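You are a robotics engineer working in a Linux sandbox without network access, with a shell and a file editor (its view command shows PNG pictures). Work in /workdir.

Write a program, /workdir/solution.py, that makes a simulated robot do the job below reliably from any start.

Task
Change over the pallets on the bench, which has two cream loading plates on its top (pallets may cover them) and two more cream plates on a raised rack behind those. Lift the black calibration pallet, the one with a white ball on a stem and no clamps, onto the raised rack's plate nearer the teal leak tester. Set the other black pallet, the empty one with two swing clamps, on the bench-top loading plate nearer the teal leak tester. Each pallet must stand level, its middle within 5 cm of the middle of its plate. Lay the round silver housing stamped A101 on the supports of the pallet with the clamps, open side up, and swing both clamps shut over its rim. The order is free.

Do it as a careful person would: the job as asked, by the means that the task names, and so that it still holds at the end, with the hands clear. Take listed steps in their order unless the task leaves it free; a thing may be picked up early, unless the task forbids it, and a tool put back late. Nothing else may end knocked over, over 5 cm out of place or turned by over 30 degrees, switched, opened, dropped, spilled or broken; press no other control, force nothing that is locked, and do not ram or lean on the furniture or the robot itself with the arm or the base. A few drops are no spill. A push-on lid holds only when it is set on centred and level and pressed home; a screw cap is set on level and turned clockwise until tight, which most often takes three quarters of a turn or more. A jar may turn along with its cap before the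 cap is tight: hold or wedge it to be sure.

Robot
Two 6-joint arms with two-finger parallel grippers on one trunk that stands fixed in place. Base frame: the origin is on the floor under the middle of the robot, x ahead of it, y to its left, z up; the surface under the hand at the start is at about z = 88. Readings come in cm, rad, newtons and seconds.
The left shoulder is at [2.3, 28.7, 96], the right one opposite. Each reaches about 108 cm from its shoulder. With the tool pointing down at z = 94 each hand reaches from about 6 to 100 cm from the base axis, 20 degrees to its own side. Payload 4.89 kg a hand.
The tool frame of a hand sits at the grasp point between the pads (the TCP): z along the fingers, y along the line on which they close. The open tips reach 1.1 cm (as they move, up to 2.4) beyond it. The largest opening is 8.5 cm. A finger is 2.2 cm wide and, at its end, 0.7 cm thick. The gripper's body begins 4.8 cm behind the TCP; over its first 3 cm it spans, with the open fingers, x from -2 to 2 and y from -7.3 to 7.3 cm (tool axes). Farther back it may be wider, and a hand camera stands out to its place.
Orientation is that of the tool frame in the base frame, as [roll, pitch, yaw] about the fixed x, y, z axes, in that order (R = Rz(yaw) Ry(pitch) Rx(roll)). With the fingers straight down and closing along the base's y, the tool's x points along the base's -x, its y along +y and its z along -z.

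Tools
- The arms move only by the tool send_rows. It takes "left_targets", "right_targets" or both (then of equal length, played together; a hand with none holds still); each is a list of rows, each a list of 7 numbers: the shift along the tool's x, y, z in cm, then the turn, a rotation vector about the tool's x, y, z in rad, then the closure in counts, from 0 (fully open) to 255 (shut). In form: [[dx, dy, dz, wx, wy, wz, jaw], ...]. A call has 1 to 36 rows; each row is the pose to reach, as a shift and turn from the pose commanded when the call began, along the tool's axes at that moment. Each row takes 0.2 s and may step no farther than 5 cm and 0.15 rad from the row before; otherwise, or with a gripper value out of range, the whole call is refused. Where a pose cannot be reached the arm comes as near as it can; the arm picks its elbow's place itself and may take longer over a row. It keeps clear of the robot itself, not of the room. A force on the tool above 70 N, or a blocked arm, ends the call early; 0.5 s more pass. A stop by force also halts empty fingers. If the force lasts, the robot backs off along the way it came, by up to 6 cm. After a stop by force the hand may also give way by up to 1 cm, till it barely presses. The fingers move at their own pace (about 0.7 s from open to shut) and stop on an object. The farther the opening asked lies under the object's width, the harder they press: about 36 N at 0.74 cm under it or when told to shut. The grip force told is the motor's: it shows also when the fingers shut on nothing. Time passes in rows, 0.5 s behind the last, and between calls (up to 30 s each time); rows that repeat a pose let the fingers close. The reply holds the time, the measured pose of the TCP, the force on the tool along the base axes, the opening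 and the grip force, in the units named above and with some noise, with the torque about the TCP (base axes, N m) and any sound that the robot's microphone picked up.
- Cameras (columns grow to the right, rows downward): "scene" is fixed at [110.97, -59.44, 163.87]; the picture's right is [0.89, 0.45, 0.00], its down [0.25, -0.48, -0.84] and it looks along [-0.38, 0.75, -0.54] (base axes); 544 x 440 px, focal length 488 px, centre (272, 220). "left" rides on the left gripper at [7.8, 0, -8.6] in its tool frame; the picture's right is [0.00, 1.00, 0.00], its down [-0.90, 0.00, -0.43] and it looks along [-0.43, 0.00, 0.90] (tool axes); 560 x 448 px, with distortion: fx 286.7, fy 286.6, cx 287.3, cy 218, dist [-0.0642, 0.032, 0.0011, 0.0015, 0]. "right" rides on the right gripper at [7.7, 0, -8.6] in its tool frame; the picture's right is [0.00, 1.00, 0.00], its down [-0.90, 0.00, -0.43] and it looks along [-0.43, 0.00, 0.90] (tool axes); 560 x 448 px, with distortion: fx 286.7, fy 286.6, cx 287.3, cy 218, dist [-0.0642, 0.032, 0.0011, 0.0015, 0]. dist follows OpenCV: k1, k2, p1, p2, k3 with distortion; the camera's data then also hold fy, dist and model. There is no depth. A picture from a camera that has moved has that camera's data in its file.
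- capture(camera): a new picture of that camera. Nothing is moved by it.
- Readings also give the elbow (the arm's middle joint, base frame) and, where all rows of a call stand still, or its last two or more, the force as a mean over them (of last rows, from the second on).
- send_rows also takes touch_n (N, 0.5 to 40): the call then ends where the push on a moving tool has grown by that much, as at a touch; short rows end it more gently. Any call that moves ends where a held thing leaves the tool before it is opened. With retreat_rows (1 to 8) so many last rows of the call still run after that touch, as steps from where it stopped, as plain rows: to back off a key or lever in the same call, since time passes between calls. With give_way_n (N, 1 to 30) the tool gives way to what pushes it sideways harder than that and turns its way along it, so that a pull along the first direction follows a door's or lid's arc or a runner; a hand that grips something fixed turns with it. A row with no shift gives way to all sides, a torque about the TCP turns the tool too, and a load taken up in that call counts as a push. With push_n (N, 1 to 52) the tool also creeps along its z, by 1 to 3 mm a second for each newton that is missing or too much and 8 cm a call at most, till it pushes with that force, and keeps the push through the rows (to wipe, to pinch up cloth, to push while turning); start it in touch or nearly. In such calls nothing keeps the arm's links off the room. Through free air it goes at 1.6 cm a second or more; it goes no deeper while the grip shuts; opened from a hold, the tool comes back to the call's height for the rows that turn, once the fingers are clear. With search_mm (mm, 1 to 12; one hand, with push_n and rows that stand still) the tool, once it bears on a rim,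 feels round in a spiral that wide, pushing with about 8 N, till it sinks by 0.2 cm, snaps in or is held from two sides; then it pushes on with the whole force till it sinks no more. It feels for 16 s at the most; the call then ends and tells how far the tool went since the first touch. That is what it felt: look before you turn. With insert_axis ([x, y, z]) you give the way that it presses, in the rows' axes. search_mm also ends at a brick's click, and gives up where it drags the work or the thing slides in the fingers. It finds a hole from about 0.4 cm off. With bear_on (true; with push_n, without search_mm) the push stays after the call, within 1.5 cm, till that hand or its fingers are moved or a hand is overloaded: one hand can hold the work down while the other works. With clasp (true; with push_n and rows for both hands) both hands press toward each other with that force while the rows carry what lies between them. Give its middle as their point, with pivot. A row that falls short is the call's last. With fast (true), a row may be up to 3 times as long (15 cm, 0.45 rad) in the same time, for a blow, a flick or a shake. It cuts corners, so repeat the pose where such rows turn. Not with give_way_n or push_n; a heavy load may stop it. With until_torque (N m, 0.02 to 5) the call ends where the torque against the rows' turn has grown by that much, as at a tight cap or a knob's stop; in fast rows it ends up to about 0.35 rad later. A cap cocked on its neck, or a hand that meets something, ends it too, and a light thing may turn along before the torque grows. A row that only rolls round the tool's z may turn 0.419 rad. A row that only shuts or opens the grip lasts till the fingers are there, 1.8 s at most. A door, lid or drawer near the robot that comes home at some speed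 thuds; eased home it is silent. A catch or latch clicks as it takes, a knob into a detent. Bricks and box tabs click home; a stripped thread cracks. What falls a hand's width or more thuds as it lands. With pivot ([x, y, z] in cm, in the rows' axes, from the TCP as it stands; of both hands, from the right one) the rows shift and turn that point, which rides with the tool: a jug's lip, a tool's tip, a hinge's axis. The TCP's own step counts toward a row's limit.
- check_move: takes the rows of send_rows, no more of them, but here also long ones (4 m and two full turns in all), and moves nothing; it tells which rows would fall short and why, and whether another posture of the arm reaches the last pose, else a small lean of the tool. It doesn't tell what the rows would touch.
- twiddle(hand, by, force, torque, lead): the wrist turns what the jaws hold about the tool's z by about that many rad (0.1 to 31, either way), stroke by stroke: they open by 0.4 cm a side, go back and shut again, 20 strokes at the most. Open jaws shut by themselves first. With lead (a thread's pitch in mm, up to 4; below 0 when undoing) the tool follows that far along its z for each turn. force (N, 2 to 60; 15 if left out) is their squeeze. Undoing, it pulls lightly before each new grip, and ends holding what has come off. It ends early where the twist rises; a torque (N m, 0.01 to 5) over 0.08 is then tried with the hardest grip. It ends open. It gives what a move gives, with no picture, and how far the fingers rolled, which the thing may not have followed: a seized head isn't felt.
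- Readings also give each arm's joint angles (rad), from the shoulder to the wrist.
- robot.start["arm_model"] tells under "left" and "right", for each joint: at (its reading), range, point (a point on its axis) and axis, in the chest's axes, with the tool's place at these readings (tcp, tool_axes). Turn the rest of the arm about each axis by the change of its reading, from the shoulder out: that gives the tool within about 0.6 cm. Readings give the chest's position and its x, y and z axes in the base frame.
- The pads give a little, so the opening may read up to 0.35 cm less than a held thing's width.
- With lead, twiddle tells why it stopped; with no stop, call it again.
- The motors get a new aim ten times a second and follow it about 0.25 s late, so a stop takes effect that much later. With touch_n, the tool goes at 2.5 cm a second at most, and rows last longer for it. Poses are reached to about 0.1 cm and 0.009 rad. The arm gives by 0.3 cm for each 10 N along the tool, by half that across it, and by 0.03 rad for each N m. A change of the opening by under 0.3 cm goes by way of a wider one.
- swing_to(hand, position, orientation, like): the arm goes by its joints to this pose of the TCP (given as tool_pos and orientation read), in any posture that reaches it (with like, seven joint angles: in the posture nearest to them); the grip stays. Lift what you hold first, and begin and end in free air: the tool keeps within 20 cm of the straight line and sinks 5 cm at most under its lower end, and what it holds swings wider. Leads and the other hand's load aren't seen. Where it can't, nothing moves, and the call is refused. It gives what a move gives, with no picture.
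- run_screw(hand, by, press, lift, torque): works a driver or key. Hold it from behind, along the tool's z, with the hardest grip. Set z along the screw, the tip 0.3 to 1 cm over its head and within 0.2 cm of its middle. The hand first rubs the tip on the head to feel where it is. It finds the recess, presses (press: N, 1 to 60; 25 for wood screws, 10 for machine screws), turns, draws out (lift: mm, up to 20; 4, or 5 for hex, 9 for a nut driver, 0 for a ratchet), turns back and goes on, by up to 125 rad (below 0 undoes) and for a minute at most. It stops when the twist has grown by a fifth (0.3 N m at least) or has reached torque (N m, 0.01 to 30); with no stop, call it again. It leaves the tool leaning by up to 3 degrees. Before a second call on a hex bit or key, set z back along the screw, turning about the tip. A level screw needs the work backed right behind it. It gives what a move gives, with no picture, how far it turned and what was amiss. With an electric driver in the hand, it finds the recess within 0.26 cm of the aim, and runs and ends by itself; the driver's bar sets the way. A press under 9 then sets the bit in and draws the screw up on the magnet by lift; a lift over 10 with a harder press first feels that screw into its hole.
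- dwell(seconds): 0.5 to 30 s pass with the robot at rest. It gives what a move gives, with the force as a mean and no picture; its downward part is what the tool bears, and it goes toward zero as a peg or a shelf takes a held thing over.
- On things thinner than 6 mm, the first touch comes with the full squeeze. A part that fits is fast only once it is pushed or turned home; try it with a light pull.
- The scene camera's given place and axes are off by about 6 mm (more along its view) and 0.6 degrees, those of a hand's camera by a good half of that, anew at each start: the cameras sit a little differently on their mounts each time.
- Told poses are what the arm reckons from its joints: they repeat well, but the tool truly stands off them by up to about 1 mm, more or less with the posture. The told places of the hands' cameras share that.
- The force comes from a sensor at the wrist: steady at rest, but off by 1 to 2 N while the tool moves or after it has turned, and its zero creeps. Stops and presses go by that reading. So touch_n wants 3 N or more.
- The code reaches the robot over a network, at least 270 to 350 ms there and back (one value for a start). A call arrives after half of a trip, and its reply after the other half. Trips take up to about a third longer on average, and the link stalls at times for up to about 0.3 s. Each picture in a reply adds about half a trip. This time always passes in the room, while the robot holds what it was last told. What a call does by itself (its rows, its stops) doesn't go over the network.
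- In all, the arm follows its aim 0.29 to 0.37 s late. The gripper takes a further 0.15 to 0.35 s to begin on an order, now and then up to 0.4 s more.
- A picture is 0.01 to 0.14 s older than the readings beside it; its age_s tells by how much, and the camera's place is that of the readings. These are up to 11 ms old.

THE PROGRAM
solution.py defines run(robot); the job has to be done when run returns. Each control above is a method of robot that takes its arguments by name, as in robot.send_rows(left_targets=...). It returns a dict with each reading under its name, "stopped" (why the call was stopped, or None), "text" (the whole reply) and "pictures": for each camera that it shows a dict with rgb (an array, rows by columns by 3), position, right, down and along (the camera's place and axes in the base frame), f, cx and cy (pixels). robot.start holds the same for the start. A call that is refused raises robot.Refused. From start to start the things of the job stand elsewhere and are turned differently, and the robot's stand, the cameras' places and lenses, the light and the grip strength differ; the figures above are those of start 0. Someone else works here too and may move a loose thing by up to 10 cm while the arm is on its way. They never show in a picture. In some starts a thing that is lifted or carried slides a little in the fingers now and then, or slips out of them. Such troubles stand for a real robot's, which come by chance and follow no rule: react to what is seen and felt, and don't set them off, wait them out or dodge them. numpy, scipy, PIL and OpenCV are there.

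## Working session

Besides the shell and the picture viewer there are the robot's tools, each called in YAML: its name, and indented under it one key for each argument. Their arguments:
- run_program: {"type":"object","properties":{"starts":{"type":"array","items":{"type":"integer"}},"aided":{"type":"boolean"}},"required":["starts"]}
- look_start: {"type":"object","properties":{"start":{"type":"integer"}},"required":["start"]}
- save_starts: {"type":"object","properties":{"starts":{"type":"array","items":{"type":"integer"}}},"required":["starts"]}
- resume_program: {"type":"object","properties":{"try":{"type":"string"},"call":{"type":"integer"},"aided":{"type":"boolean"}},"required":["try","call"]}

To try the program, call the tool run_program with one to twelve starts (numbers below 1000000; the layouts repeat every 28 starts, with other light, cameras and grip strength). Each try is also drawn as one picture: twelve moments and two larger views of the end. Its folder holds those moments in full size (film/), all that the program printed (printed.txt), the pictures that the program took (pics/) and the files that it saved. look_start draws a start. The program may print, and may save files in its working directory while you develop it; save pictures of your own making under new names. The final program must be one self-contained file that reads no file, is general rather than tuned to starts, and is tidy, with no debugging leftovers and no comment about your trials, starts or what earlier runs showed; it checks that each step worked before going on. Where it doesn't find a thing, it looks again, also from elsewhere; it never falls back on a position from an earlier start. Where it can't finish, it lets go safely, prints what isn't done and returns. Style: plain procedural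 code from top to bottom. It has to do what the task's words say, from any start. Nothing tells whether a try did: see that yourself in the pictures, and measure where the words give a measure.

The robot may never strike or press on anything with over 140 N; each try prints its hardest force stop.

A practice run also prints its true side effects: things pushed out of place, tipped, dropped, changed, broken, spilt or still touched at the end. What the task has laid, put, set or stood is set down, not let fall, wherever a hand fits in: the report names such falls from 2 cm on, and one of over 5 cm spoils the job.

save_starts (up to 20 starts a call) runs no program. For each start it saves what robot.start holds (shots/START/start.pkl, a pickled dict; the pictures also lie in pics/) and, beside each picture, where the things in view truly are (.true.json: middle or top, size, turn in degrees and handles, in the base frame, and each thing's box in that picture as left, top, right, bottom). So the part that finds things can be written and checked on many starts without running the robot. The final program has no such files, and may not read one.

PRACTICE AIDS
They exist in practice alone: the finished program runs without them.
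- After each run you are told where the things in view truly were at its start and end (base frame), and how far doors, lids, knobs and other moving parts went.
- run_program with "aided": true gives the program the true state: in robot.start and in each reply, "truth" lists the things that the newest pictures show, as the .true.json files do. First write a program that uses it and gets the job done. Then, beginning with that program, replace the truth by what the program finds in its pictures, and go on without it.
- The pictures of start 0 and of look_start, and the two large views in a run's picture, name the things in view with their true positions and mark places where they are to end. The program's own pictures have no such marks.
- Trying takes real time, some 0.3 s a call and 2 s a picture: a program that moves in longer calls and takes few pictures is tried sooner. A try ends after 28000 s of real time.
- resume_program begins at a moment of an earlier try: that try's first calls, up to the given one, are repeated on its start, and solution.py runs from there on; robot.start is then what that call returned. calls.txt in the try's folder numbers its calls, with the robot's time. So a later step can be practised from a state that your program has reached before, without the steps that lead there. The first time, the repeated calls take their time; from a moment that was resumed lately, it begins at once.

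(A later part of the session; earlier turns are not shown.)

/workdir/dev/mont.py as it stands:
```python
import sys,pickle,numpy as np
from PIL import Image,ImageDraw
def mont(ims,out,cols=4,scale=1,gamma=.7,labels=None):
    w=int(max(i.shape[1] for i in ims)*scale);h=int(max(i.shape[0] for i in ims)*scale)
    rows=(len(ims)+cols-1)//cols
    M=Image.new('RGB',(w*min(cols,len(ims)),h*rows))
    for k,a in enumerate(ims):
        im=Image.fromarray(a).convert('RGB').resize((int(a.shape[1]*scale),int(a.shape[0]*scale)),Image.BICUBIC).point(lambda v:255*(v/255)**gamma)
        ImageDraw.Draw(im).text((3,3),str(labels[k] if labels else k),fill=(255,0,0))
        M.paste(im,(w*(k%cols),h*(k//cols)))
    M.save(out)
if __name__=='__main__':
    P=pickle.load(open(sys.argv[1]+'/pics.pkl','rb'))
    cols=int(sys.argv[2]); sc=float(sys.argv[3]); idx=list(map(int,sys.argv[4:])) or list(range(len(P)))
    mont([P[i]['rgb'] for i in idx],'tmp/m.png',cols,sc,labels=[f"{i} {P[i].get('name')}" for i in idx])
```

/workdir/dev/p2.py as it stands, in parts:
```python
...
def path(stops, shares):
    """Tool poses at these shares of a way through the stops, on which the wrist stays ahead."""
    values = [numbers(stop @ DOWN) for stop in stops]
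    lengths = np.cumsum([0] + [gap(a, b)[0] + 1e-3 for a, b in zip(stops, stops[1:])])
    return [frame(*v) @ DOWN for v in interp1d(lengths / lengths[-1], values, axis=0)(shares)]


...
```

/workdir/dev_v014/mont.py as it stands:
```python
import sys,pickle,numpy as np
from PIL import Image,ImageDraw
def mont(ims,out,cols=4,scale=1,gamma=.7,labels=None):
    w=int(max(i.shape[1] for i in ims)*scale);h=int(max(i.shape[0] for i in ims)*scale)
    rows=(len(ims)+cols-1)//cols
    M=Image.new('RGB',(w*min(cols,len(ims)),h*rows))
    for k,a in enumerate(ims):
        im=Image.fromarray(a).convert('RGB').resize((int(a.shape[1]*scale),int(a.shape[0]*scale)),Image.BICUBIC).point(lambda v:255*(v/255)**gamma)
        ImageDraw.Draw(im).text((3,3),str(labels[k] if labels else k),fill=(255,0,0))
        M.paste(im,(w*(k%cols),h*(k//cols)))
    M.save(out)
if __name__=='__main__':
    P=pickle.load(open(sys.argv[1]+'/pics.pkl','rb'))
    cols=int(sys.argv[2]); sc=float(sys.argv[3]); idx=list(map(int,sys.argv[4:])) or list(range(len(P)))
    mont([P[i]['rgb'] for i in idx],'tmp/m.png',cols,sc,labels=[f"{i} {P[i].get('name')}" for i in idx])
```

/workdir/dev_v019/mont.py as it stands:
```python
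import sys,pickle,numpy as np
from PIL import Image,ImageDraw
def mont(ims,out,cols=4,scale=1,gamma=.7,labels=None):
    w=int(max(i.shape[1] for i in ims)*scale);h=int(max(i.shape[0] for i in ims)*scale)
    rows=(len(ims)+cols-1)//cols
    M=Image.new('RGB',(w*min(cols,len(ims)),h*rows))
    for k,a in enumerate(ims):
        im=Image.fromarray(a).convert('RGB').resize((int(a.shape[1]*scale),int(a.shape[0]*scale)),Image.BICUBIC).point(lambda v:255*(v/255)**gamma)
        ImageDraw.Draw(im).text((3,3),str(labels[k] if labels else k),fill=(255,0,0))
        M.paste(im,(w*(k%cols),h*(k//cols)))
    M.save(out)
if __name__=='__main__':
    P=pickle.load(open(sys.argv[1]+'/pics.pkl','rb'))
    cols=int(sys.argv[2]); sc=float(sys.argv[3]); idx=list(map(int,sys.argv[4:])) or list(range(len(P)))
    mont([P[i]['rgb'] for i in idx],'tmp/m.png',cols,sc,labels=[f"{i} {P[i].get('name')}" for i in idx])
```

run_program:
  starts: [20,21,22,23,24,25,26,27,1234,56789]

```text
start 20: the program ran to its end; ended at 368 s after 134 calls; force stops 0; side effects: none; picture: runs/022_start20/film.png
truly, at the start (base frame, cm): calibration pallet middle [67.9, 17.5, 95.3], turned -90.0 degrees; left buffer slot top [102.8, 17.5, 101.0], turned -90.0 degrees; fixture pallet middle [67.8, -7.5, 94.7], turned -90.0 degrees; left loading station top [70.5, 17.5, 89.2], turned -90.0 degrees; cast housing middle [42.6, -38.7, 89.7], turned -96.0 degrees; seat of pallet twenty-two top [70.5, -7.5, 96.7], turned -90.0 degrees; left swing clamp of pallet twenty-two middle [79.7, 0.2, 101.6], turned to 95.0 degrees (shut 0.0, open 95.0); right swing clamp of pallet twenty-two middle [61.3, -15.2, 101.6], turned to 95.0 degrees (shut 0.0, open 95.0)
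truly, at the end (base frame, cm): calibration pallet middle [100.2, 17.5, 107.1], turned -90.0 degrees; left buffer slot top [102.8, 17.5, 101.0], turned -90.0 degrees; fixture pallet middle [67.9, 17.5, 94.7], turned -90.0 degrees; cast housing middle [70.6, 17.4, 98.4], turned -48.0 degrees; seat of pallet twenty-two top [70.5, 17.5, 96.7], turned -90.0 degrees; left swing clamp of pallet twenty-two middle [79.1, 25.3, 101.6], turned to 0.0 degrees (shut 0.0, open 95.0); right swing clamp of pallet twenty-two middle [61.9, 9.7, 101.6], turned to -0.0 degrees (shut 0.0, open 95.0); lid latch middle [65.0, 38.8, 101.2], turned to 0.0 degrees (shut 0.0, open 95.0); tester reset button middle [57.2, 43.0, 94.4], slid to -0.0 (shut 0.0, open 0.3); leak tester lid middle [75.9, 52.0, 98.9], turned to -0.0 degrees (shut 0.0, open 100.0)
truly, parts that move: left swing clamp of pallet twenty-two turns from 0 (shut) to 95 (open) degrees: 95 at the start, -0 to 95 on the way, 0 at the end; right swing clamp of pallet twenty-two turns from 0 (shut) to 95 (open) degrees: 95 at the start, -0 to 95 on the way, -0 at the end; lid latch turns from 0 (shut) to 95 (open) degrees: 0 at the start, 0 to 0 on the way, 0 at the end; leak tester lid turns from 0 (shut) to 100 (open) degrees: -0 at the start, -0 to -0 on the way, -0 at the end; tester reset button slides from 0 (shut) to 3 (open) mm: -0 at the start, -0 to -0 on the way, -0 at the end; probe plunger slides from 0 (shut) to 60 (open) mm: -0 at the start, -0 to -0 on the way, -0 at the end; probe carriage slides from 0 (shut) to 90 (open) mm: 0 at the start, 0 to 0 on the way, 0 at the end
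Done: both pallets are in place and the housing is clamped.

start 21: the program ran to its end; ended at 351 s after 127 calls; force stops 0; side effects: none; picture: runs/022_start21/film.png
truly, at the start (base frame, cm): calibration pallet middle [62.9, 22.5, 95.3], turned -90.0 degrees; left buffer slot top [97.8, 22.5, 101.0], turned -90.0 degrees; fixture pallet middle [62.8, -2.5, 94.7], turned -90.0 degrees; left loading station top [65.5, 22.5, 89.2], turned -90.0 degrees; cast housing middle [32.9, -3.9, 89.7], turned -176.0 degrees; seat of pallet twenty-two top [65.5, -2.5, 96.7], turned -90.0 degrees; left swing clamp of pallet twenty-two middle [74.7, 5.2, 101.6], turned to 95.0 degrees (shut 0.0, open 95.0); right swing clamp of pallet twenty-two middle [56.3, -10.2, 101.6], turned to 95.0 degrees (shut 0.0, open 95.0)
truly, at the end (base frame, cm): calibration pallet middle [95.1, 22.5, 107.1], turned -90.0 degrees; left buffer slot top [97.8, 22.5, 101.0], turned -90.0 degrees; fixture pallet middle [62.9, 22.5, 94.7], turned -90.0 degrees; cast housing middle [65.6, 22.4, 98.4], turned -120.0 degrees; seat of pallet twenty-two top [65.5, 22.5, 96.7], turned -90.0 degrees; left swing clamp of pallet twenty-two middle [74.2, 30.2, 101.6], turned to -0.0 degrees (shut 0.0, open 95.0); right swing clamp of pallet twenty-two middle [56.9, 14.8, 101.6], turned to -0.0 degrees (shut 0.0, open 95.0); lid latch middle [60.0, 43.8, 101.2], turned to 0.0 degrees (shut 0.0, open 95.0); tester reset button middle [52.2, 48.0, 94.4], slid to -0.0 (shut 0.0, open 0.3); leak tester lid middle [70.9, 57.0, 98.9], turned to -0.0 degrees (shut 0.0, open 100.0); leak test button middle [52.2, 53.0, 94.4], slid to -0.0 (shut 0.0, open 0.3)
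truly, parts that move: left swing clamp of pallet twenty-two turns from 0 (shut) to 95 (open) degrees: 95 at the start, -0 to 95 on the way, -0 at the end; right swing clamp of pallet twenty-two turns from 0 (shut) to 95 (open) degrees: 95 at the start, -0 to 95 on the way, -0 at the end; lid latch turns from 0 (shut) to 95 (open) degrees: 0 at the start, 0 to 0 on the way, 0 at the end; leak tester lid turns from 0 (shut) to 100 (open) degrees: -0 at the start, -0 to -0 on the way, -0 at the end; tester reset button slides from 0 (shut) to 3 (open) mm: -0 at the start, -0 to -0 on the way, -0 at the end; leak test button slides from 0 (shut) to 3 (open) mm: -0 at the start, -0 to -0 on the way, -0 at the end; probe carriage slides from 0 (shut) to 90 (open) mm: 0 at the start, 0 to 0 on the way, 0 at the end; probe plunger slides from 0 (shut) to 60 (open) mm: -0 at the start, -0 to -0 on the way, -0 at the end
Done: both pallets are in place and the housing is clamped.

start 22: the program ran to its end; ended at 354 s after 126 calls; force stops 0; side effects: none; picture: runs/022_start22/film.png
truly, at the start (base frame, cm): calibration pallet middle [62.9, 22.5, 95.3], turned -90.0 degrees; left buffer slot top [97.8, 22.5, 101.0], turned -90.0 degrees; fixture pallet middle [62.8, -2.5, 94.7], turned -90.0 degrees; left loading station top [65.5, 22.5, 89.2], turned -90.0 degrees; cast housing middle [32.6, -6.0, 89.7], turned -165.0 degrees; seat of pallet twenty-two top [65.5, -2.5, 96.7], turned -90.0 degrees; left swing clamp of pallet twenty-two middle [74.7, 5.2, 101.6], turned to 95.0 degrees (shut 0.0, open 95.0); right swing clamp of pallet twenty-two middle [56.3, -10.2, 101.6], turned to 95.0 degrees (shut 0.0, open 95.0)
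truly, at the end (base frame, cm): calibration pallet middle [95.1, 22.5, 107.1], turned -90.0 degrees; left buffer slot top [97.8, 22.5, 101.0], turned -90.0 degrees; fixture pallet middle [62.8, 22.5, 94.7], turned -90.0 degrees; cast housing middle [65.5, 22.4, 98.4], turned -120.0 degrees; seat of pallet twenty-two top [65.5, 22.5, 96.7], turned -90.0 degrees; left swing clamp of pallet twenty-two middle [74.1, 30.2, 101.6], turned to 0.0 degrees (shut 0.0, open 95.0); right swing clamp of pallet twenty-two middle [56.9, 14.7, 101.6], turned to -0.0 degrees (shut 0.0, open 95.0); lid latch middle [60.0, 43.8, 101.2], turned to 0.0 degrees (shut 0.0, open 95.0); tester reset button middle [52.2, 48.0, 94.4], slid to -0.0 (shut 0.0, open 0.3); leak tester lid middle [70.9, 57.0, 98.9], turned to -0.0 degrees (shut 0.0, open 100.0)
truly, parts that move: left swing clamp of pallet twenty-two turns from 0 (shut) to 95 (open) degrees: 95 at the start, -0 to 95 on the way, 0 at the end; right swing clamp of pallet twenty-two turns from 0 (shut) to 95 (open) degrees: 95 at the start, -0 to 95 on the way, -0 at the end; lid latch turns from 0 (shut) to 95 (open) degrees: 0 at the start, 0 to 0 on the way, 0 at the end; leak tester lid turns from 0 (shut) to 100 (open) degrees: -0 at the start, -0 to -0 on the way, -0 at the end; tester reset button slides from 0 (shut) to 3 (open) mm: -0 at the start, -0 to -0 on the way, -0 at the end; probe carriage slides from 0 (shut) to 90 (open) mm: 0 at the start, 0 to 0 on the way, 0 at the end; probe plunger slides from 0 (shut) to 60 (open) mm: -0 at the start, -0 to -0 on the way, -0 at the end
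Done: both pallets are in place and the housing is clamped.

start 23: the program ran to its end; ended at 517 s after 181 calls; force stops 0; side effects: none; picture: runs/022_start23/film.png
truly, at the start (base frame, cm): calibration pallet middle [67.9, 17.5, 95.3], turned -90.0 degrees; left buffer slot top [102.8, 17.5, 101.0], turned -90.0 degrees; fixture pallet middle [67.8, -7.5, 94.7], turned -90.0 degrees; left loading station top [70.5, 17.5, 89.2], turned -90.0 degrees; cast housing middle [36.8, -11.6, 89.7], turned -81.0 degrees; seat of pallet twenty-two top [70.5, -7.5, 96.7], turned -90.0 degrees; left swing clamp of pallet twenty-two middle [79.7, 0.2, 101.6], turned to 95.0 degrees (shut 0.0, open 95.0); right swing clamp of pallet twenty-two middle [61.3, -15.2, 101.6], turned to 95.0 degrees (shut 0.0, open 95.0); lid latch middle [65.0, 38.8, 101.2], turned to 0.0 degrees (shut 0.0, open 95.0); tester reset button middle [57.2, 43.0, 94.4], slid to -0.0 (shut 0.0, open 0.3); leak test button middle [57.2, 48.0, 94.4], slid to -0.0 (shut 0.0, open 0.3); probe plunger middle [78.0, -40.0, 104.2], slid to -0.0 (shut 0.0, open 6.0)
truly, at the end (base frame, cm): calibration pallet middle [100.1, 17.5, 107.1], turned -90.0 degrees; left buffer slot top [102.8, 17.5, 101.0], turned -90.0 degrees; fixture pallet middle [67.9, 17.5, 94.7], turned -90.0 degrees; cast housing middle [70.5, 17.5, 98.4], turned -48.0 degrees; seat of pallet twenty-two top [70.5, 17.5, 96.7], turned -90.0 degrees; left swing clamp of pallet twenty-two middle [79.2, 25.2, 101.6], turned to 0.0 degrees (shut 0.0, open 95.0); right swing clamp of pallet twenty-two middle [61.9, 9.8, 101.6], turned to -0.0 degrees (shut 0.0, open 95.0); lid latch middle [65.0, 38.8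, 101.2], turned to 0.0 degrees (shut 0.0, open 95.0); tester reset button middle [57.2, 43.0, 94.4], slid to -0.0 (shut 0.0, open 0.3); leak tester lid middle [75.9, 52.0, 98.9], turned to -0.0 degrees (shut 0.0, open 100.0); leak test button middle [57.2, 48.0, 94.4], slid to -0.0 (shut 0.0, open 0.3)
truly, parts that move: left swing clamp of pallet twenty-two turns from 0 (shut) to 95 (open) degrees: 95 at the start, -0 to 95 on the way, 0 at the end; right swing clamp of pallet twenty-two turns from 0 (shut) to 95 (open) degrees: 95 at the start, -0 to 95 on the way, -0 at the end; lid latch turns from 0 (shut) to 95 (open) degrees: 0 at the start, 0 to 0 on the way, 0 at the end; tester reset button slides from 0 (shut) to 3 (open) mm: -0 at the start, -0 to -0 on the way, -0 at the end; leak test button slides from 0 (shut) to 3 (open) mm: -0 at the start, -0 to -0 on the way, -0 at the end; probe plunger slides from 0 (shut) to 60 (open) mm: -0 at the start, -0 to -0 on the way, -0 at the end; leak tester lid turns from 0 (shut) to 100 (open) degrees: -0 at the start, -0 to -0 on the way, -0 at the end; probe carriage slides from 0 (shut) to 90 (open) mm: 0 at the start, 0 to 0 on the way, 0 at the end
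Trying again: the housing is not between the fingers.
Trying again: the housing is not between the fingers.
Trying again: the fingers did not get round the housing.
Done: both pallets are in place and the housing is clamped.

start 24: the program ran to its end; ended at 376 s after 135 calls; force stops 0; side effects: none; picture: runs/022_start24/film.png
truly, at the start (base frame, cm): calibration pallet middle [62.9, 27.5, 95.3], turned -90.0 degrees; left buffer slot top [97.8, 27.5, 101.0], turned -90.0 degrees; fixture pallet middle [62.9, 2.5, 94.7], turned -90.0 degrees; left loading station top [65.5, 27.5, 89.2], turned -90.0 degrees; cast housing middle [31.4, -0.2, 89.7], turned -78.0 degrees; seat of pallet twenty-two top [65.5, 2.5, 96.7], turned -90.0 degrees; left swing clamp of pallet twenty-two middle [74.7, 10.2, 101.6], turned to 95.0 degrees (shut 0.0, open 95.0); right swing clamp of pallet twenty-two middle [56.3, -5.2, 101.6], turned to 95.0 degrees (shut 0.0, open 95.0); lid latch middle [60.0, 48.8, 101.2], turned to 0.0 degrees (shut 0.0, open 95.0); tester reset button middle [52.2, 53.0, 94.4], slid to -0.0 (shut 0.0, open 0.3); leak test button middle [52.2, 58.0, 94.4], slid to -0.0 (shut 0.0, open 0.3)
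truly, at the end (base frame, cm): calibration pallet middle [95.2, 27.5, 107.1], turned -90.0 degrees; left buffer slot top [97.8, 27.5, 101.0], turned -90.0 degrees; fixture pallet middle [62.9, 27.5, 94.7], turned -90.0 degrees; cast housing middle [65.5, 27.5, 98.4], turned -12.0 degrees; seat of pallet twenty-two top [65.5, 27.5, 96.7], turned -90.0 degrees; left swing clamp of pallet twenty-two middle [74.2, 35.2, 101.6], turned to 0.0 degrees (shut 0.0, open 95.0); right swing clamp of pallet twenty-two middle [56.9, 19.8, 101.6], turned to -0.0 degrees (shut 0.0, open 95.0); lid latch middle [60.0, 48.8, 101.2], turned to 0.0 degrees (shut 0.0, open 95.0); tester reset button middle [52.2, 53.0, 94.4], slid to -0.0 (shut 0.0, open 0.3); leak tester lid middle [70.9, 62.0, 98.9], turned to -0.0 degrees (shut 0.0, open 100.0); leak test button middle [52.2, 58.0, 94.4], slid to -0.0 (shut 0.0, open 0.3)
truly, parts that move: left swing clamp of pallet twenty-two turns from 0 (shut) to 95 (open) degrees: 95 at the start, -0 to 95 on the way, 0 at the end; right swing clamp of pallet twenty-two turns from 0 (shut) to 95 (open) degrees: 95 at the start, -0 to 95 on the way, -0 at the end; lid latch turns from 0 (shut) to 95 (open) degrees: 0 at the start, 0 to 0 on the way, 0 at the end; tester reset button slides from 0 (shut) to 3 (open) mm: -0 at the start, -0 to -0 on the way, -0 at the end; leak test button slides from 0 (shut) to 3 (open) mm: -0 at the start, -0 to -0 on the way, -0 at the end; leak tester lid turns from 0 (shut) to 100 (open) degrees: -0 at the start, -0 to -0 on the way, -0 at the end; probe carriage slides from 0 (shut) to 90 (open) mm: 0 at the start, 0 to 0 on the way, 0 at the end; probe plunger slides from 0 (shut) to 60 (open) mm: -0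 at the start, -0 to -0 on the way, -0 at the end
Done: both pallets are in place and the housing is clamped.

start 25: the program ran to its end; ended at 415 s after 147 calls; force stops 0; side effects: none; picture: runs/022_start25/film.png
truly, at the start (base frame, cm): calibration pallet middle [62.9, 22.5, 95.3], turned -90.0 degrees; left buffer slot top [97.8, 22.5, 101.0], turned -90.0 degrees; fixture pallet middle [62.8, -2.5, 94.7], turned -90.0 degrees; left loading station top [65.5, 22.5, 89.2], turned -90.0 degrees; cast housing middle [38.2, -26.1, 89.7], turned 0.0 degrees; seat of pallet twenty-two top [65.5, -2.5, 96.7], turned -90.0 degrees; left swing clamp of pallet twenty-two middle [74.7, 5.2, 101.6], turned to 95.0 degrees (shut 0.0, open 95.0); right swing clamp of pallet twenty-two middle [56.3, -10.2, 101.6], turned to 95.0 degrees (shut 0.0, open 95.0)
truly, at the end (base frame, cm): calibration pallet middle [95.2, 22.5, 107.1], turned -90.0 degrees; left buffer slot top [97.8, 22.5, 101.0], turned -90.0 degrees; fixture pallet middle [62.9, 22.5, 94.7], turned -90.0 degrees; left loading station top [65.5, 22.5, 89.2], turned -90.0 degrees; cast housing middle [65.5, 22.5, 98.4], turned 60.0 degrees; seat of pallet twenty-two top [65.5, 22.5, 96.7], turned -90.0 degrees; left swing clamp of pallet twenty-two middle [74.1, 30.3, 101.6], turned to 0.0 degrees (shut 0.0, open 95.0); right swing clamp of pallet twenty-two middle [56.9, 14.7, 101.6], turned to -0.0 degrees (shut 0.0, open 95.0); lid latch middle [60.0, 43.8, 101.2], turned to 0.0 degrees (shut 0.0, open 95.0); tester reset button middle [52.2, 48.0, 94.4], slid to -0.0 (shut 0.0, open 0.3); leak tester lid middle [70.9, 57.0, 98.9], turned to -0.0 degrees (shut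 0.0, open 100.0)
truly, parts that move: left swing clamp of pallet twenty-two turns from 0 (shut) to 95 (open) degrees: 95 at the start, -0 to 95 on the way, 0 at the end; right swing clamp of pallet twenty-two turns from 0 (shut) to 95 (open) degrees: 95 at the start, -0 to 95 on the way, -0 at the end; lid latch turns from 0 (shut) to 95 (open) degrees: 0 at the start, 0 to 0 on the way, 0 at the end; leak tester lid turns from 0 (shut) to 100 (open) degrees: -0 at the start, -0 to -0 on the way, -0 at the end; tester reset button slides from 0 (shut) to 3 (open) mm: -0 at the start, -0 to -0 on the way, -0 at the end; probe plunger slides from 0 (shut) to 60 (open) mm: -0 at the start, -0 to -0 on the way, -0 at the end; probe carriage slides from 0 (shut) to 90 (open) mm: 0 at the start, 0 to 0 on the way, 0 at the end
Trying again: the housing is no longer where it was.
Done: both pallets are in place and the housing is clamped.

start 26: the program ran to its end; ended at 406 s after 142 calls; force stops 0; side effects: none; picture: runs/022_start26/film.png
truly, at the start (base frame, cm): calibration pallet middle [62.9, 22.5, 95.3], turned -90.0 degrees; left buffer slot top [97.8, 22.5, 101.0], turned -90.0 degrees; fixture pallet middle [62.8, -2.5, 94.7], turned -90.0 degrees; left loading station top [65.5, 22.5, 89.2], turned -90.0 degrees; cast housing middle [32.0, -8.7, 89.7], turned 96.0 degrees; seat of pallet twenty-two top [65.5, -2.5, 96.7], turned -90.0 degrees; left swing clamp of pallet twenty-two middle [74.7, 5.2, 101.6], turned to 95.0 degrees (shut 0.0, open 95.0); right swing clamp of pallet twenty-two middle [56.3, -10.2, 101.6], turned to 95.0 degrees (shut 0.0, open 95.0); lid latch middle [60.0, 43.8, 101.2], turned to 0.0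 degrees (shut 0.0, open 95.0); tester reset button middle [52.2, 48.0, 94.4], slid to -0.0 (shut 0.0, open 0.3); leak test button middle [52.2, 53.0, 94.4], slid to -0.0 (shut 0.0, open 0.3)
truly, at the end (base frame, cm): calibration pallet middle [95.2, 22.5, 107.1], turned -90.0 degrees; left buffer slot top [97.8, 22.5, 101.0], turned -90.0 degrees; fixture pallet middle [62.8, 22.5, 94.7], turned -90.0 degrees; cast housing middle [65.5, 22.4, 98.4], turned 168.0 degrees; seat of pallet twenty-two top [65.5, 22.5, 96.7], turned -90.0 degrees; left swing clamp of pallet twenty-two middle [74.1, 30.2, 101.6], turned to 0.0 degrees (shut 0.0, open 95.0); right swing clamp of pallet twenty-two middle [56.9, 14.7, 101.6], turned to -0.0 degrees (shut 0.0, open 95.0); lid latch middle [60.0, 43.8, 101.2], turned to 0.0 degrees (shut 0.0, open 95.0); tester reset button middle [52.2, 48.0, 94.4], slid to -0.0 (shut 0.0, open 0.3); leak tester lid middle [70.9, 57.0, 98.9], turned to -0.0 degrees (shut 0.0, open 100.0)
truly, parts that move: left swing clamp of pallet twenty-two turns from 0 (shut) to 95 (open) degrees: 95 at the start, -0 to 95 on the way, 0 at the end; right swing clamp of pallet twenty-two turns from 0 (shut) to 95 (open) degrees: 95 at the start, -0 to 95 on the way, -0 at the end; lid latch turns from 0 (shut) to 95 (open) degrees: 0 at the start, 0 to 0 on the way, 0 at the end; tester reset button slides from 0 (shut) to 3 (open) mm: -0 at the start, -0 to -0 on the way, -0 at the end; leak test button slides from 0 (shut) to 3 (open) mm: -0 at the start, -0 to -0 on the way, -0 at the end; leak tester lid turns from 0 (shut) to 100 (open) degrees: -0 at the start, -0 to -0 on the way, -0 at the end; probe carriage slides from 0 (shut) to 90 (open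) mm: 0 at the start, 0 to 0 on the way, 0 at the end
Trying again: the housing is no longer where it was.
Done: both pallets are in place and the housing is clamped.

start 27: the program ran to its end; ended at 377 s after 127 calls; force stops 0; side effects: none; picture: runs/022_start27/film.png
truly, at the start (base frame, cm): calibration pallet middle [62.9, 22.5, 95.3], turned -90.0 degrees; left buffer slot top [97.8, 22.5, 101.0], turned -90.0 degrees; fixture pallet middle [62.8, -2.5, 94.7], turned -90.0 degrees; left loading station top [65.5, 22.5, 89.2], turned -90.0 degrees; cast housing middle [32.5, -24.6, 89.7], turned -159.0 degrees; seat of pallet twenty-two top [65.5, -2.5, 96.7], turned -90.0 degrees; left swing clamp of pallet twenty-two middle [74.7, 5.2, 101.6], turned to 95.0 degrees (shut 0.0, open 95.0); right swing clamp of pallet twenty-two middle [56.3, -10.2, 101.6], turned to 95.0 degrees (shut 0.0, open 95.0); probe plunger middle [73.0, -35.0, 104.2], slid to -0.0 (shut 0.0, open 6.0); probe carriage middle [79.1, -34.8, 114.7], slid to 0.0 (shut 0.0, open 9.0)
truly, at the end (base frame, cm): calibration pallet middle [95.2, 22.5, 107.1], turned -90.0 degrees; left buffer slot top [97.8, 22.5, 101.0], turned -90.0 degrees; fixture pallet middle [62.9, 22.5, 94.7], turned -90.0 degrees; left loading station top [65.5, 22.5, 89.2], turned -90.0 degrees; cast housing middle [65.5, 22.5, 98.4], turned -84.0 degrees; seat of pallet twenty-two top [65.5, 22.5, 96.7], turned -90.0 degrees; left swing clamp of pallet twenty-two middle [74.1, 30.2, 101.6], turned to 0.0 degrees (shut 0.0, open 95.0); right swing clamp of pallet twenty-two middle [56.9, 14.7, 101.6], turned to -0.0 degrees (shut 0.0, open 95.0); lid latch middle [60.0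, 43.8, 101.2], turned to 0.0 degrees (shut 0.0, open 95.0); tester reset button middle [52.2, 48.0, 94.4], slid to -0.0 (shut 0.0, open 0.3); leak tester lid middle [70.9, 57.0, 98.9], turned to -0.0 degrees (shut 0.0, open 100.0); leak test button middle [52.2, 53.0, 94.4], slid to -0.0 (shut 0.0, open 0.3)
truly, parts that move: left swing clamp of pallet twenty-two turns from 0 (shut) to 95 (open) degrees: 95 at the start, -0 to 95 on the way, 0 at the end; right swing clamp of pallet twenty-two turns from 0 (shut) to 95 (open) degrees: 95 at the start, -0 to 95 on the way, -0 at the end; probe plunger slides from 0 (shut) to 60 (open) mm: -0 at the start, -0 to -0 on the way, -0 at the end; probe carriage slides from 0 (shut) to 90 (open) mm: 0 at the start, 0 to 0 on the way, 0 at the end; lid latch turns from 0 (shut) to 95 (open) degrees: 0 at the start, 0 to 0 on the way, 0 at the end; leak tester lid turns from 0 (shut) to 100 (open) degrees: -0 at the start, -0 to -0 on the way, -0 at the end; tester reset button slides from 0 (shut) to 3 (open) mm: -0 at the start, -0 to -0 on the way, -0 at the end; leak test button slides from 0 (shut) to 3 (open) mm: -0 at the start, -0 to -0 on the way, -0 at the end
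Done: both pallets are in place and the housing is clamped.

start 1234: the program ran to its end; ended at 397 s after 141 calls; force stops 0; side effects: none; picture: runs/022_start1234/film.png
truly, at the start (base frame, cm): calibration pallet middle [62.9, 27.5, 95.3], turned -90.0 degrees; left buffer slot top [97.8, 27.5, 101.0], turned -90.0 degrees; fixture pallet middle [62.9, 2.5, 94.7], turned -90.0 degrees; left loading station top [65.5, 27.5, 89.2], turned -90.0 degrees; cast housing middle [32.0, -16.7, 89.7], turned -19.0 degrees; seat of pallet twenty-two top [65.5, 2.5, 96.7], turned -90.0 degrees; left swing clamp of pallet twenty-two middle [74.7, 10.2, 101.6], turned to 95.0 degrees (shut 0.0, open 95.0); right swing clamp of pallet twenty-two middle [56.3, -5.2, 101.6], turned to 95.0 degrees (shut 0.0, open 95.0)
truly, at the end (base frame, cm): calibration pallet middle [95.1, 27.5, 107.1], turned -90.0 degrees; left buffer slot top [97.8, 27.5, 101.0], turned -90.0 degrees; fixture pallet middle [62.9, 27.5, 94.7], turned -90.0 degrees; cast housing middle [65.6, 27.4, 98.4], turned 60.0 degrees; seat of pallet twenty-two top [65.5, 27.5, 96.7], turned -90.0 degrees; left swing clamp of pallet twenty-two middle [74.2, 35.2, 101.6], turned to 0.0 degrees (shut 0.0, open 95.0); right swing clamp of pallet twenty-two middle [56.9, 19.8, 101.6], turned to -0.0 degrees (shut 0.0, open 95.0); lid latch middle [60.0, 48.8, 101.2], turned to 0.0 degrees (shut 0.0, open 95.0); tester reset button middle [52.2, 53.0, 94.4], slid to -0.0 (shut 0.0, open 0.3); leak tester lid middle [70.9, 62.0, 98.9], turned to -0.0 degrees (shut 0.0, open 100.0)
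truly, parts that move: left swing clamp of pallet twenty-two turns from 0 (shut) to 95 (open) degrees: 95 at the start, -0 to 95 on the way, 0 at the end; right swing clamp of pallet twenty-two turns from 0 (shut) to 95 (open) degrees: 95 at the start, -0 to 95 on the way, -0 at the end; lid latch turns from 0 (shut) to 95 (open) degrees: 0 at the start, 0 to 0 on the way, 0 at the end; leak tester lid turns from 0 (shut) to 100 (open) degrees: -0 at the start, -0 to -0 on the way, -0 at the end; tester reset button slides from 0 (shut) to 3 (open) mm: -0 at the start, -0 to -0 on the way, -0 at the end; probe carriage slides from 0 (shut) to 90 (open) mm: 0 at the start, 0 to 0 on the way, 0 at the end; probe plunger slides from 0 (shut) to 60 (open) mm: -0 at the start, -0 to -0 on the way, -0 at the end
Trying again: the housing is no longer where it was.
Done: both pallets are in place and the housing is clamped.

start 56789: the program ran to its end; ended at 357 s after 127 calls; force stops 0; side effects: none; picture: runs/022_start56789/film.png
truly, at the start (base frame, cm): calibration pallet middle [62.9, 22.5, 95.3], turned -90.0 degrees; left buffer slot top [97.8, 22.5, 101.0], turned -90.0 degrees; fixture pallet middle [62.8, -2.5, 94.7], turned -90.0 degrees; left loading station top [65.5, 22.5, 89.2], turned -90.0 degrees; cast housing middle [36.3, -33.3, 89.7], turned -65.0 degrees; seat of pallet twenty-two top [65.5, -2.5, 96.7], turned -90.0 degrees; left swing clamp of pallet twenty-two middle [74.7, 5.2, 101.6], turned to 95.0 degrees (shut 0.0, open 95.0); right swing clamp of pallet twenty-two middle [56.3, -10.2, 101.6], turned to 95.0 degrees (shut 0.0, open 95.0); lid latch middle [60.0, 43.8, 101.2], turned to 0.0 degrees (shut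 0.0, open 95.0); tester reset button middle [52.2, 48.0, 94.4], slid to -0.0 (shut 0.0, open 0.3); leak test button middle [52.2, 53.0, 94.4], slid to -0.0 (shut 0.0, open 0.3)
truly, at the end (base frame, cm): calibration pallet middle [95.2, 22.5, 107.1], turned -90.0 degrees; left buffer slot top [97.8, 22.5, 101.0], turned -90.0 degrees; fixture pallet middle [62.9, 22.5, 94.7], turned -90.0 degrees; cast housing middle [65.6, 22.5, 98.4], turned -12.0 degrees; seat of pallet twenty-two top [65.5, 22.5, 96.7], turned -90.0 degrees; left swing clamp of pallet twenty-two middle [74.1, 30.2, 101.6], turned to 0.0 degrees (shut 0.0, open 95.0); right swing clamp of pallet twenty-two middle [56.9, 14.8, 101.6], turned to -0.0 degrees (shut 0.0, open 95.0); lid latch middle [60.0, 43.8, 101.2], turned to 0.0 degrees (shut 0.0, open 95.0); tester reset button middle [52.2, 48.0, 94.4], slid to -0.0 (shut 0.0, open 0.3); leak tester lid middle [70.9, 57.0, 98.9], turned to -0.0 degrees (shut 0.0, open 100.0); leak test button middle [52.2, 53.0, 94.4], slid to -0.0 (shut 0.0, open 0.3)
truly, parts that move: left swing clamp of pallet twenty-two turns from 0 (shut) to 95 (open) degrees: 95 at the start, -0 to 95 on the way, 0 at the end; right swing clamp of pallet twenty-two turns from 0 (shut) to 95 (open) degrees: 95 at the start, -0 to 95 on the way, -0 at the end; lid latch turns from 0 (shut) to 95 (open) degrees: 0 at the start, 0 to 0 on the way, 0 at the end; tester reset button slides from 0 (shut) to 3 (open) mm: -0 at the start, -0 to -0 on the way, -0 at the end; leak test button slides from 0 (shut) to 3 (open) mm: -0 at the start, -0 to -0 on the way, -0 at the end; leak tester lid turns from 0 (shut) to 100 (open) degrees: -0 at the start, -0 to -0 on the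 way, -0 at the end; probe plunger slides from 0 (shut) to 60 (open) mm: -0 at the start, -0 to -0 on the way, -0 at the end; probe carriage slides from 0 (shut) to 90 (open) mm: 0 at the start, 0 to 0 on the way, 0 at the end
Done: both pallets are in place and the housing is clamped.
```

View /workdir/runs/022_start23/film.png

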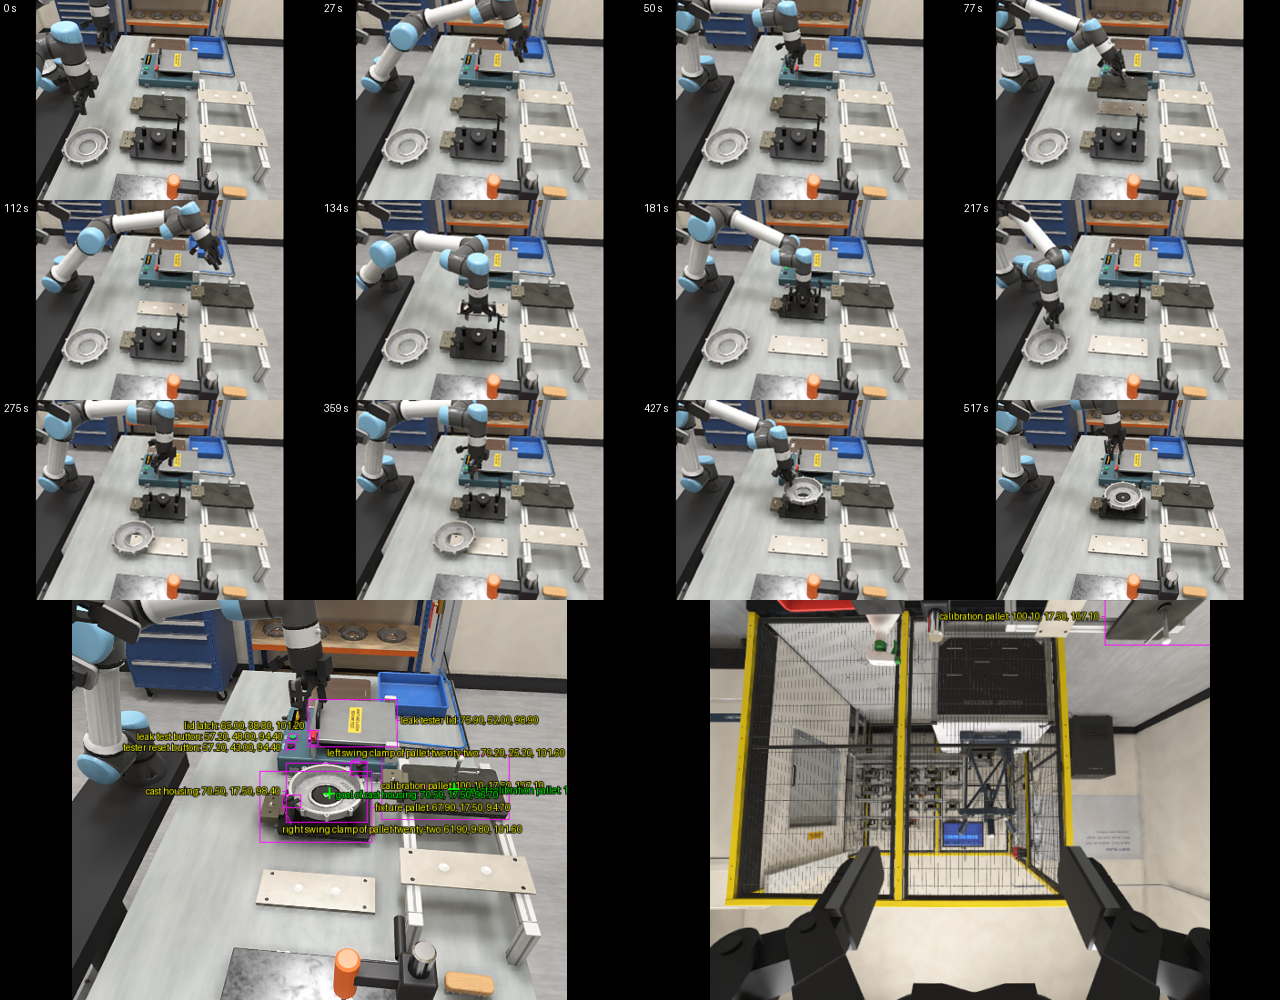

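```bash
cd /workdir; ls runs/022_start23 runs/022_start23/pics | head -20; ls runs/022_start23/pics | wc -l; sed -n '78,150p' runs/022_start23/calls.txt | cut -c1-170; for k in 021_start28 021_start41 021_start62 021_start87 022_start2{0,1,2,3,4,5,6,7} 022_start1234 022_start56789; do echo $k $(grep -c -i "left the tool" runs/$k/calls.txt); done
```

```text
runs/022_start23:
calls.txt
film
film.png
pics
printed.txt
solution.py

runs/022_start23/pics:
000_left.json
000_left.png
000_right.json
000_right.png
000_scene.json
000_scene.png
001_left.json
001_left.png
002_right.json
002_right.png
006_left.json
148
78 212.2 s send_rows
79 212.6 s capture
80 217.3 s send_rows
81 217.7 s capture
82 220.8 s send_rows
83 221.2 s capture
84 223.7 s send_rows
85 224.1 s capture
86 226.3 s send_rows
87 226.7 s capture
88 232.9 s send_rows
89 233.2 s capture
90 241.8 s send_rows
91 245.2 s send_rows
92 245.6 s capture
93 257.0 s send_rows
94 259.4 s dwell
95 261.7 s send_rows
96 267.7 s send_rows
97 268.1 s capture
98 275.5 s send_rows
99 275.8 s capture
100 284.4 s send_rows
101 286.6 s send_rows
102 288.7 s send_rows
103 289.1 s capture
104 293.9 s send_rows
105 294.2 s capture
106 297.4 s send_rows
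107 297.8 s capture
108 300.3 s send_rows
109 300.6 s capture
110 304.3 s send_rows
111 306.7 s dwell
112 309.1 s send_rows
113 315.1 s send_rows
114 315.5 s capture
115 318.1 s send_rows
116 326.4 s send_rows
117 328.3 s send_rows
118 328.7 s capture
119 337.2 s send_rows
120 340.1 s send_rows
121 341.6 s send_rows
122 341.9 s capture
123 343.4 s send_rows
124 345.1 s send_rows
125 350.2 s send_rows
126 350.6 s capture
127 359.1 s send_rows
128 362.8 s send_rows
129 363.2 s capture
130 371.7 s send_rows
131 374.0 s send_rows
132 376.1 s send_rows
133 376.4 s capture
134 381.1 s send_rows
135 381.5 s capture
136 384.6 s send_rows
137 384.9 s capture
138 387.5 s send_rows
139 387.9 s capture
140 391.3 s send_rows
141 391.7 s capture
142 396.7 s send_rows
143 397.1 s capture
144 404.4 s send_rows
145 404.7 s capture
146 412.6 s send_rows
147 413.0 s capture
148 421.4 s send_rows
149 421.8 s capture
150 426.6 s send_rows
021_start28 0
021_start41 0
021_start62 0
021_start87 0
022_start20 0
022_start21 0
022_start22 0
022_start23 0
022_start24 0
022_start25 0
022_start26 0
022_start27 0
022_start1234 0
022_start56789 0
```

```bash
cd /workdir; python - <<'EOF'
import sys,glob; sys.path.insert(0,'dev')
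from mont import mont
import numpy as np
from PIL import Image
idx=[92,97,107,109,114,118,122,126,139,141,143,145]
mont([np.array(Image.open(f'runs/022_start23/pics/{i:03d}_left.png').convert('RGB')) for i in idx],'tmp/m.png',4,0.62,labels=idx)
ims=[];lab=[]
for k in (25,26,1234):
    fs=sorted(glob.glob(f'runs/022_start{k}/pics/*_left.png'))
    fs=[f for f in fs if 72<=int(f.split('/')[-1][:3])][:6]
    ims+=[np.array(Image.open(f).convert('RGB')) for f in fs]; lab+=[f"{k}:{f.split('/')[-1][:3]}" for f in fs]
mont(ims,'tmp/m2.png',6,0.42,labels=lab)
EOF
```

```text
Traceback (most recent call last):
  File "<stdin>", line 6, in <module>
FileNotFoundError: [Errno 2] No such file or directory: 'runs/022_start23/pics/092_left.png'
```

View /workdir/tmp/m.png

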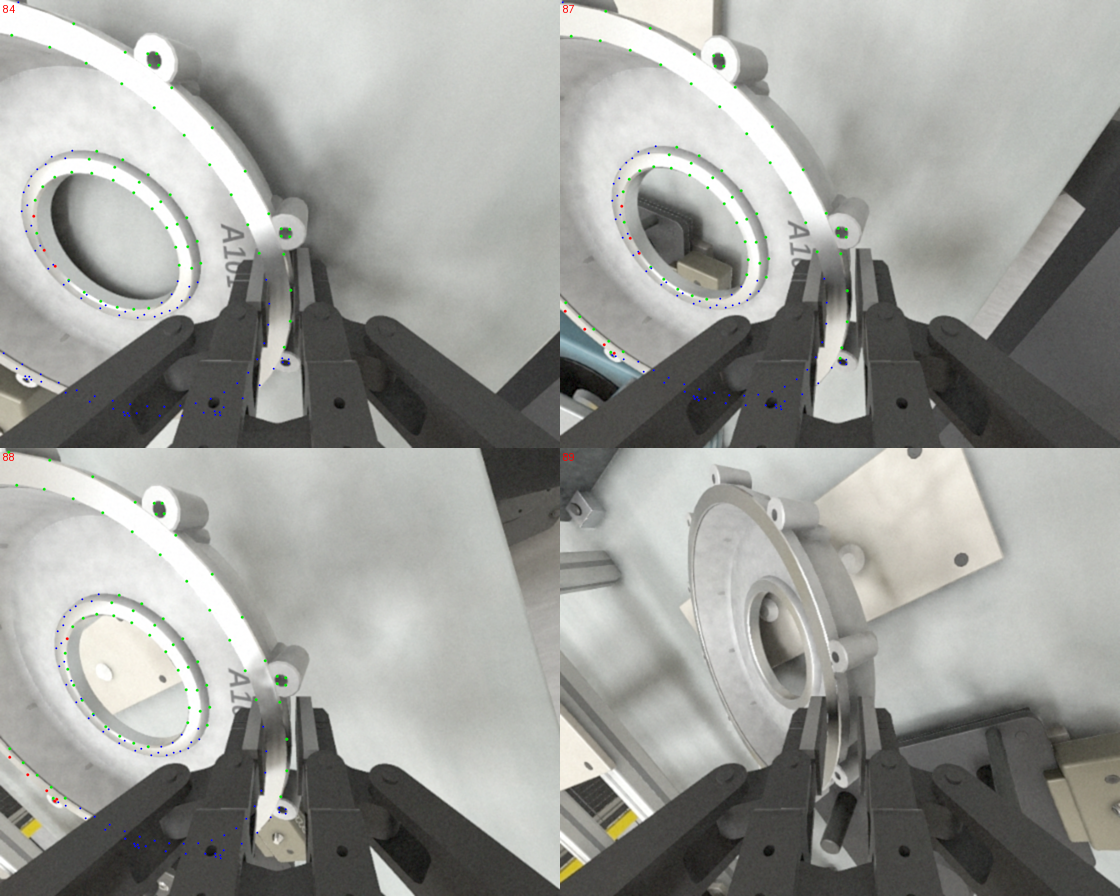

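View /workdir/tmp/m2.png

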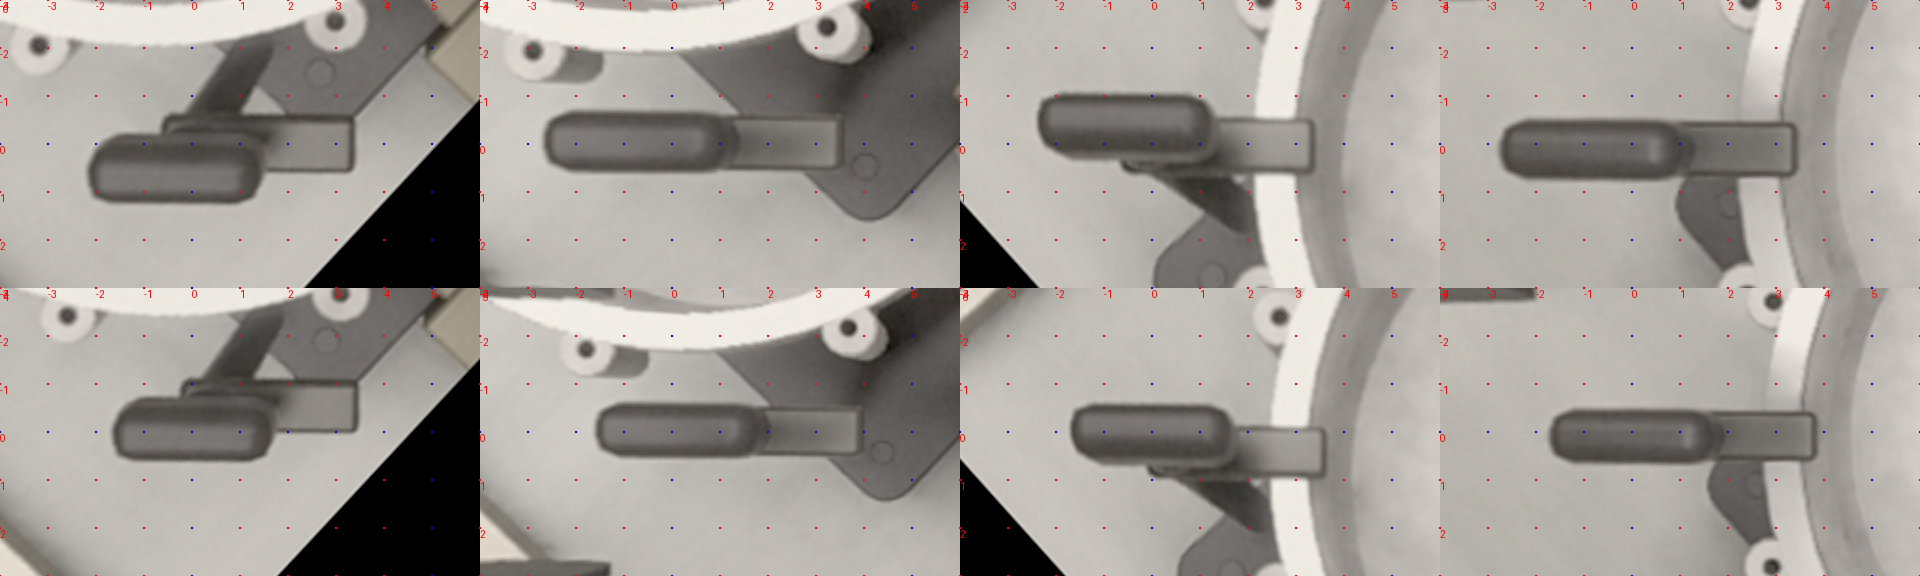

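```bash
cd /workdir; python - <<'EOF'
import sys,glob; sys.path.insert(0,'dev')
from mont import mont
import numpy as np
from PIL import Image
def pics(k):
    calls=[int(l.split()[0]) for l in open(f'runs/022_start{k}/calls.txt') if l.strip().endswith('capture')]
    fs=[f for f in sorted(glob.glob(f'runs/022_start{k}/pics/*.png')) if '/000_' not in f]
    assert len(calls)==len(fs),(len(calls),len(fs))
    return dict(zip(calls,fs))
ld=lambda f:np.array(Image.open(f).convert('RGB'))
P=pics(23); idx=[92,97,107,109,114,118,122,126,139,141,143,145]
mont([ld(P[i]) for i in idx],'tmp/r23.png',4,0.62,labels=idx)
ims=[];lab=[]
for k in (25,26,1234):
    P=pics(k); ii=[i for i in P if i>=72][:6]
    ims+=[ld(P[i]) for i in ii]; lab+=[f"{k}:{i}" for i in ii]
mont(ims,'tmp/r25.png',6,0.42,labels=lab)
EOF
```

```text
(no output)
```

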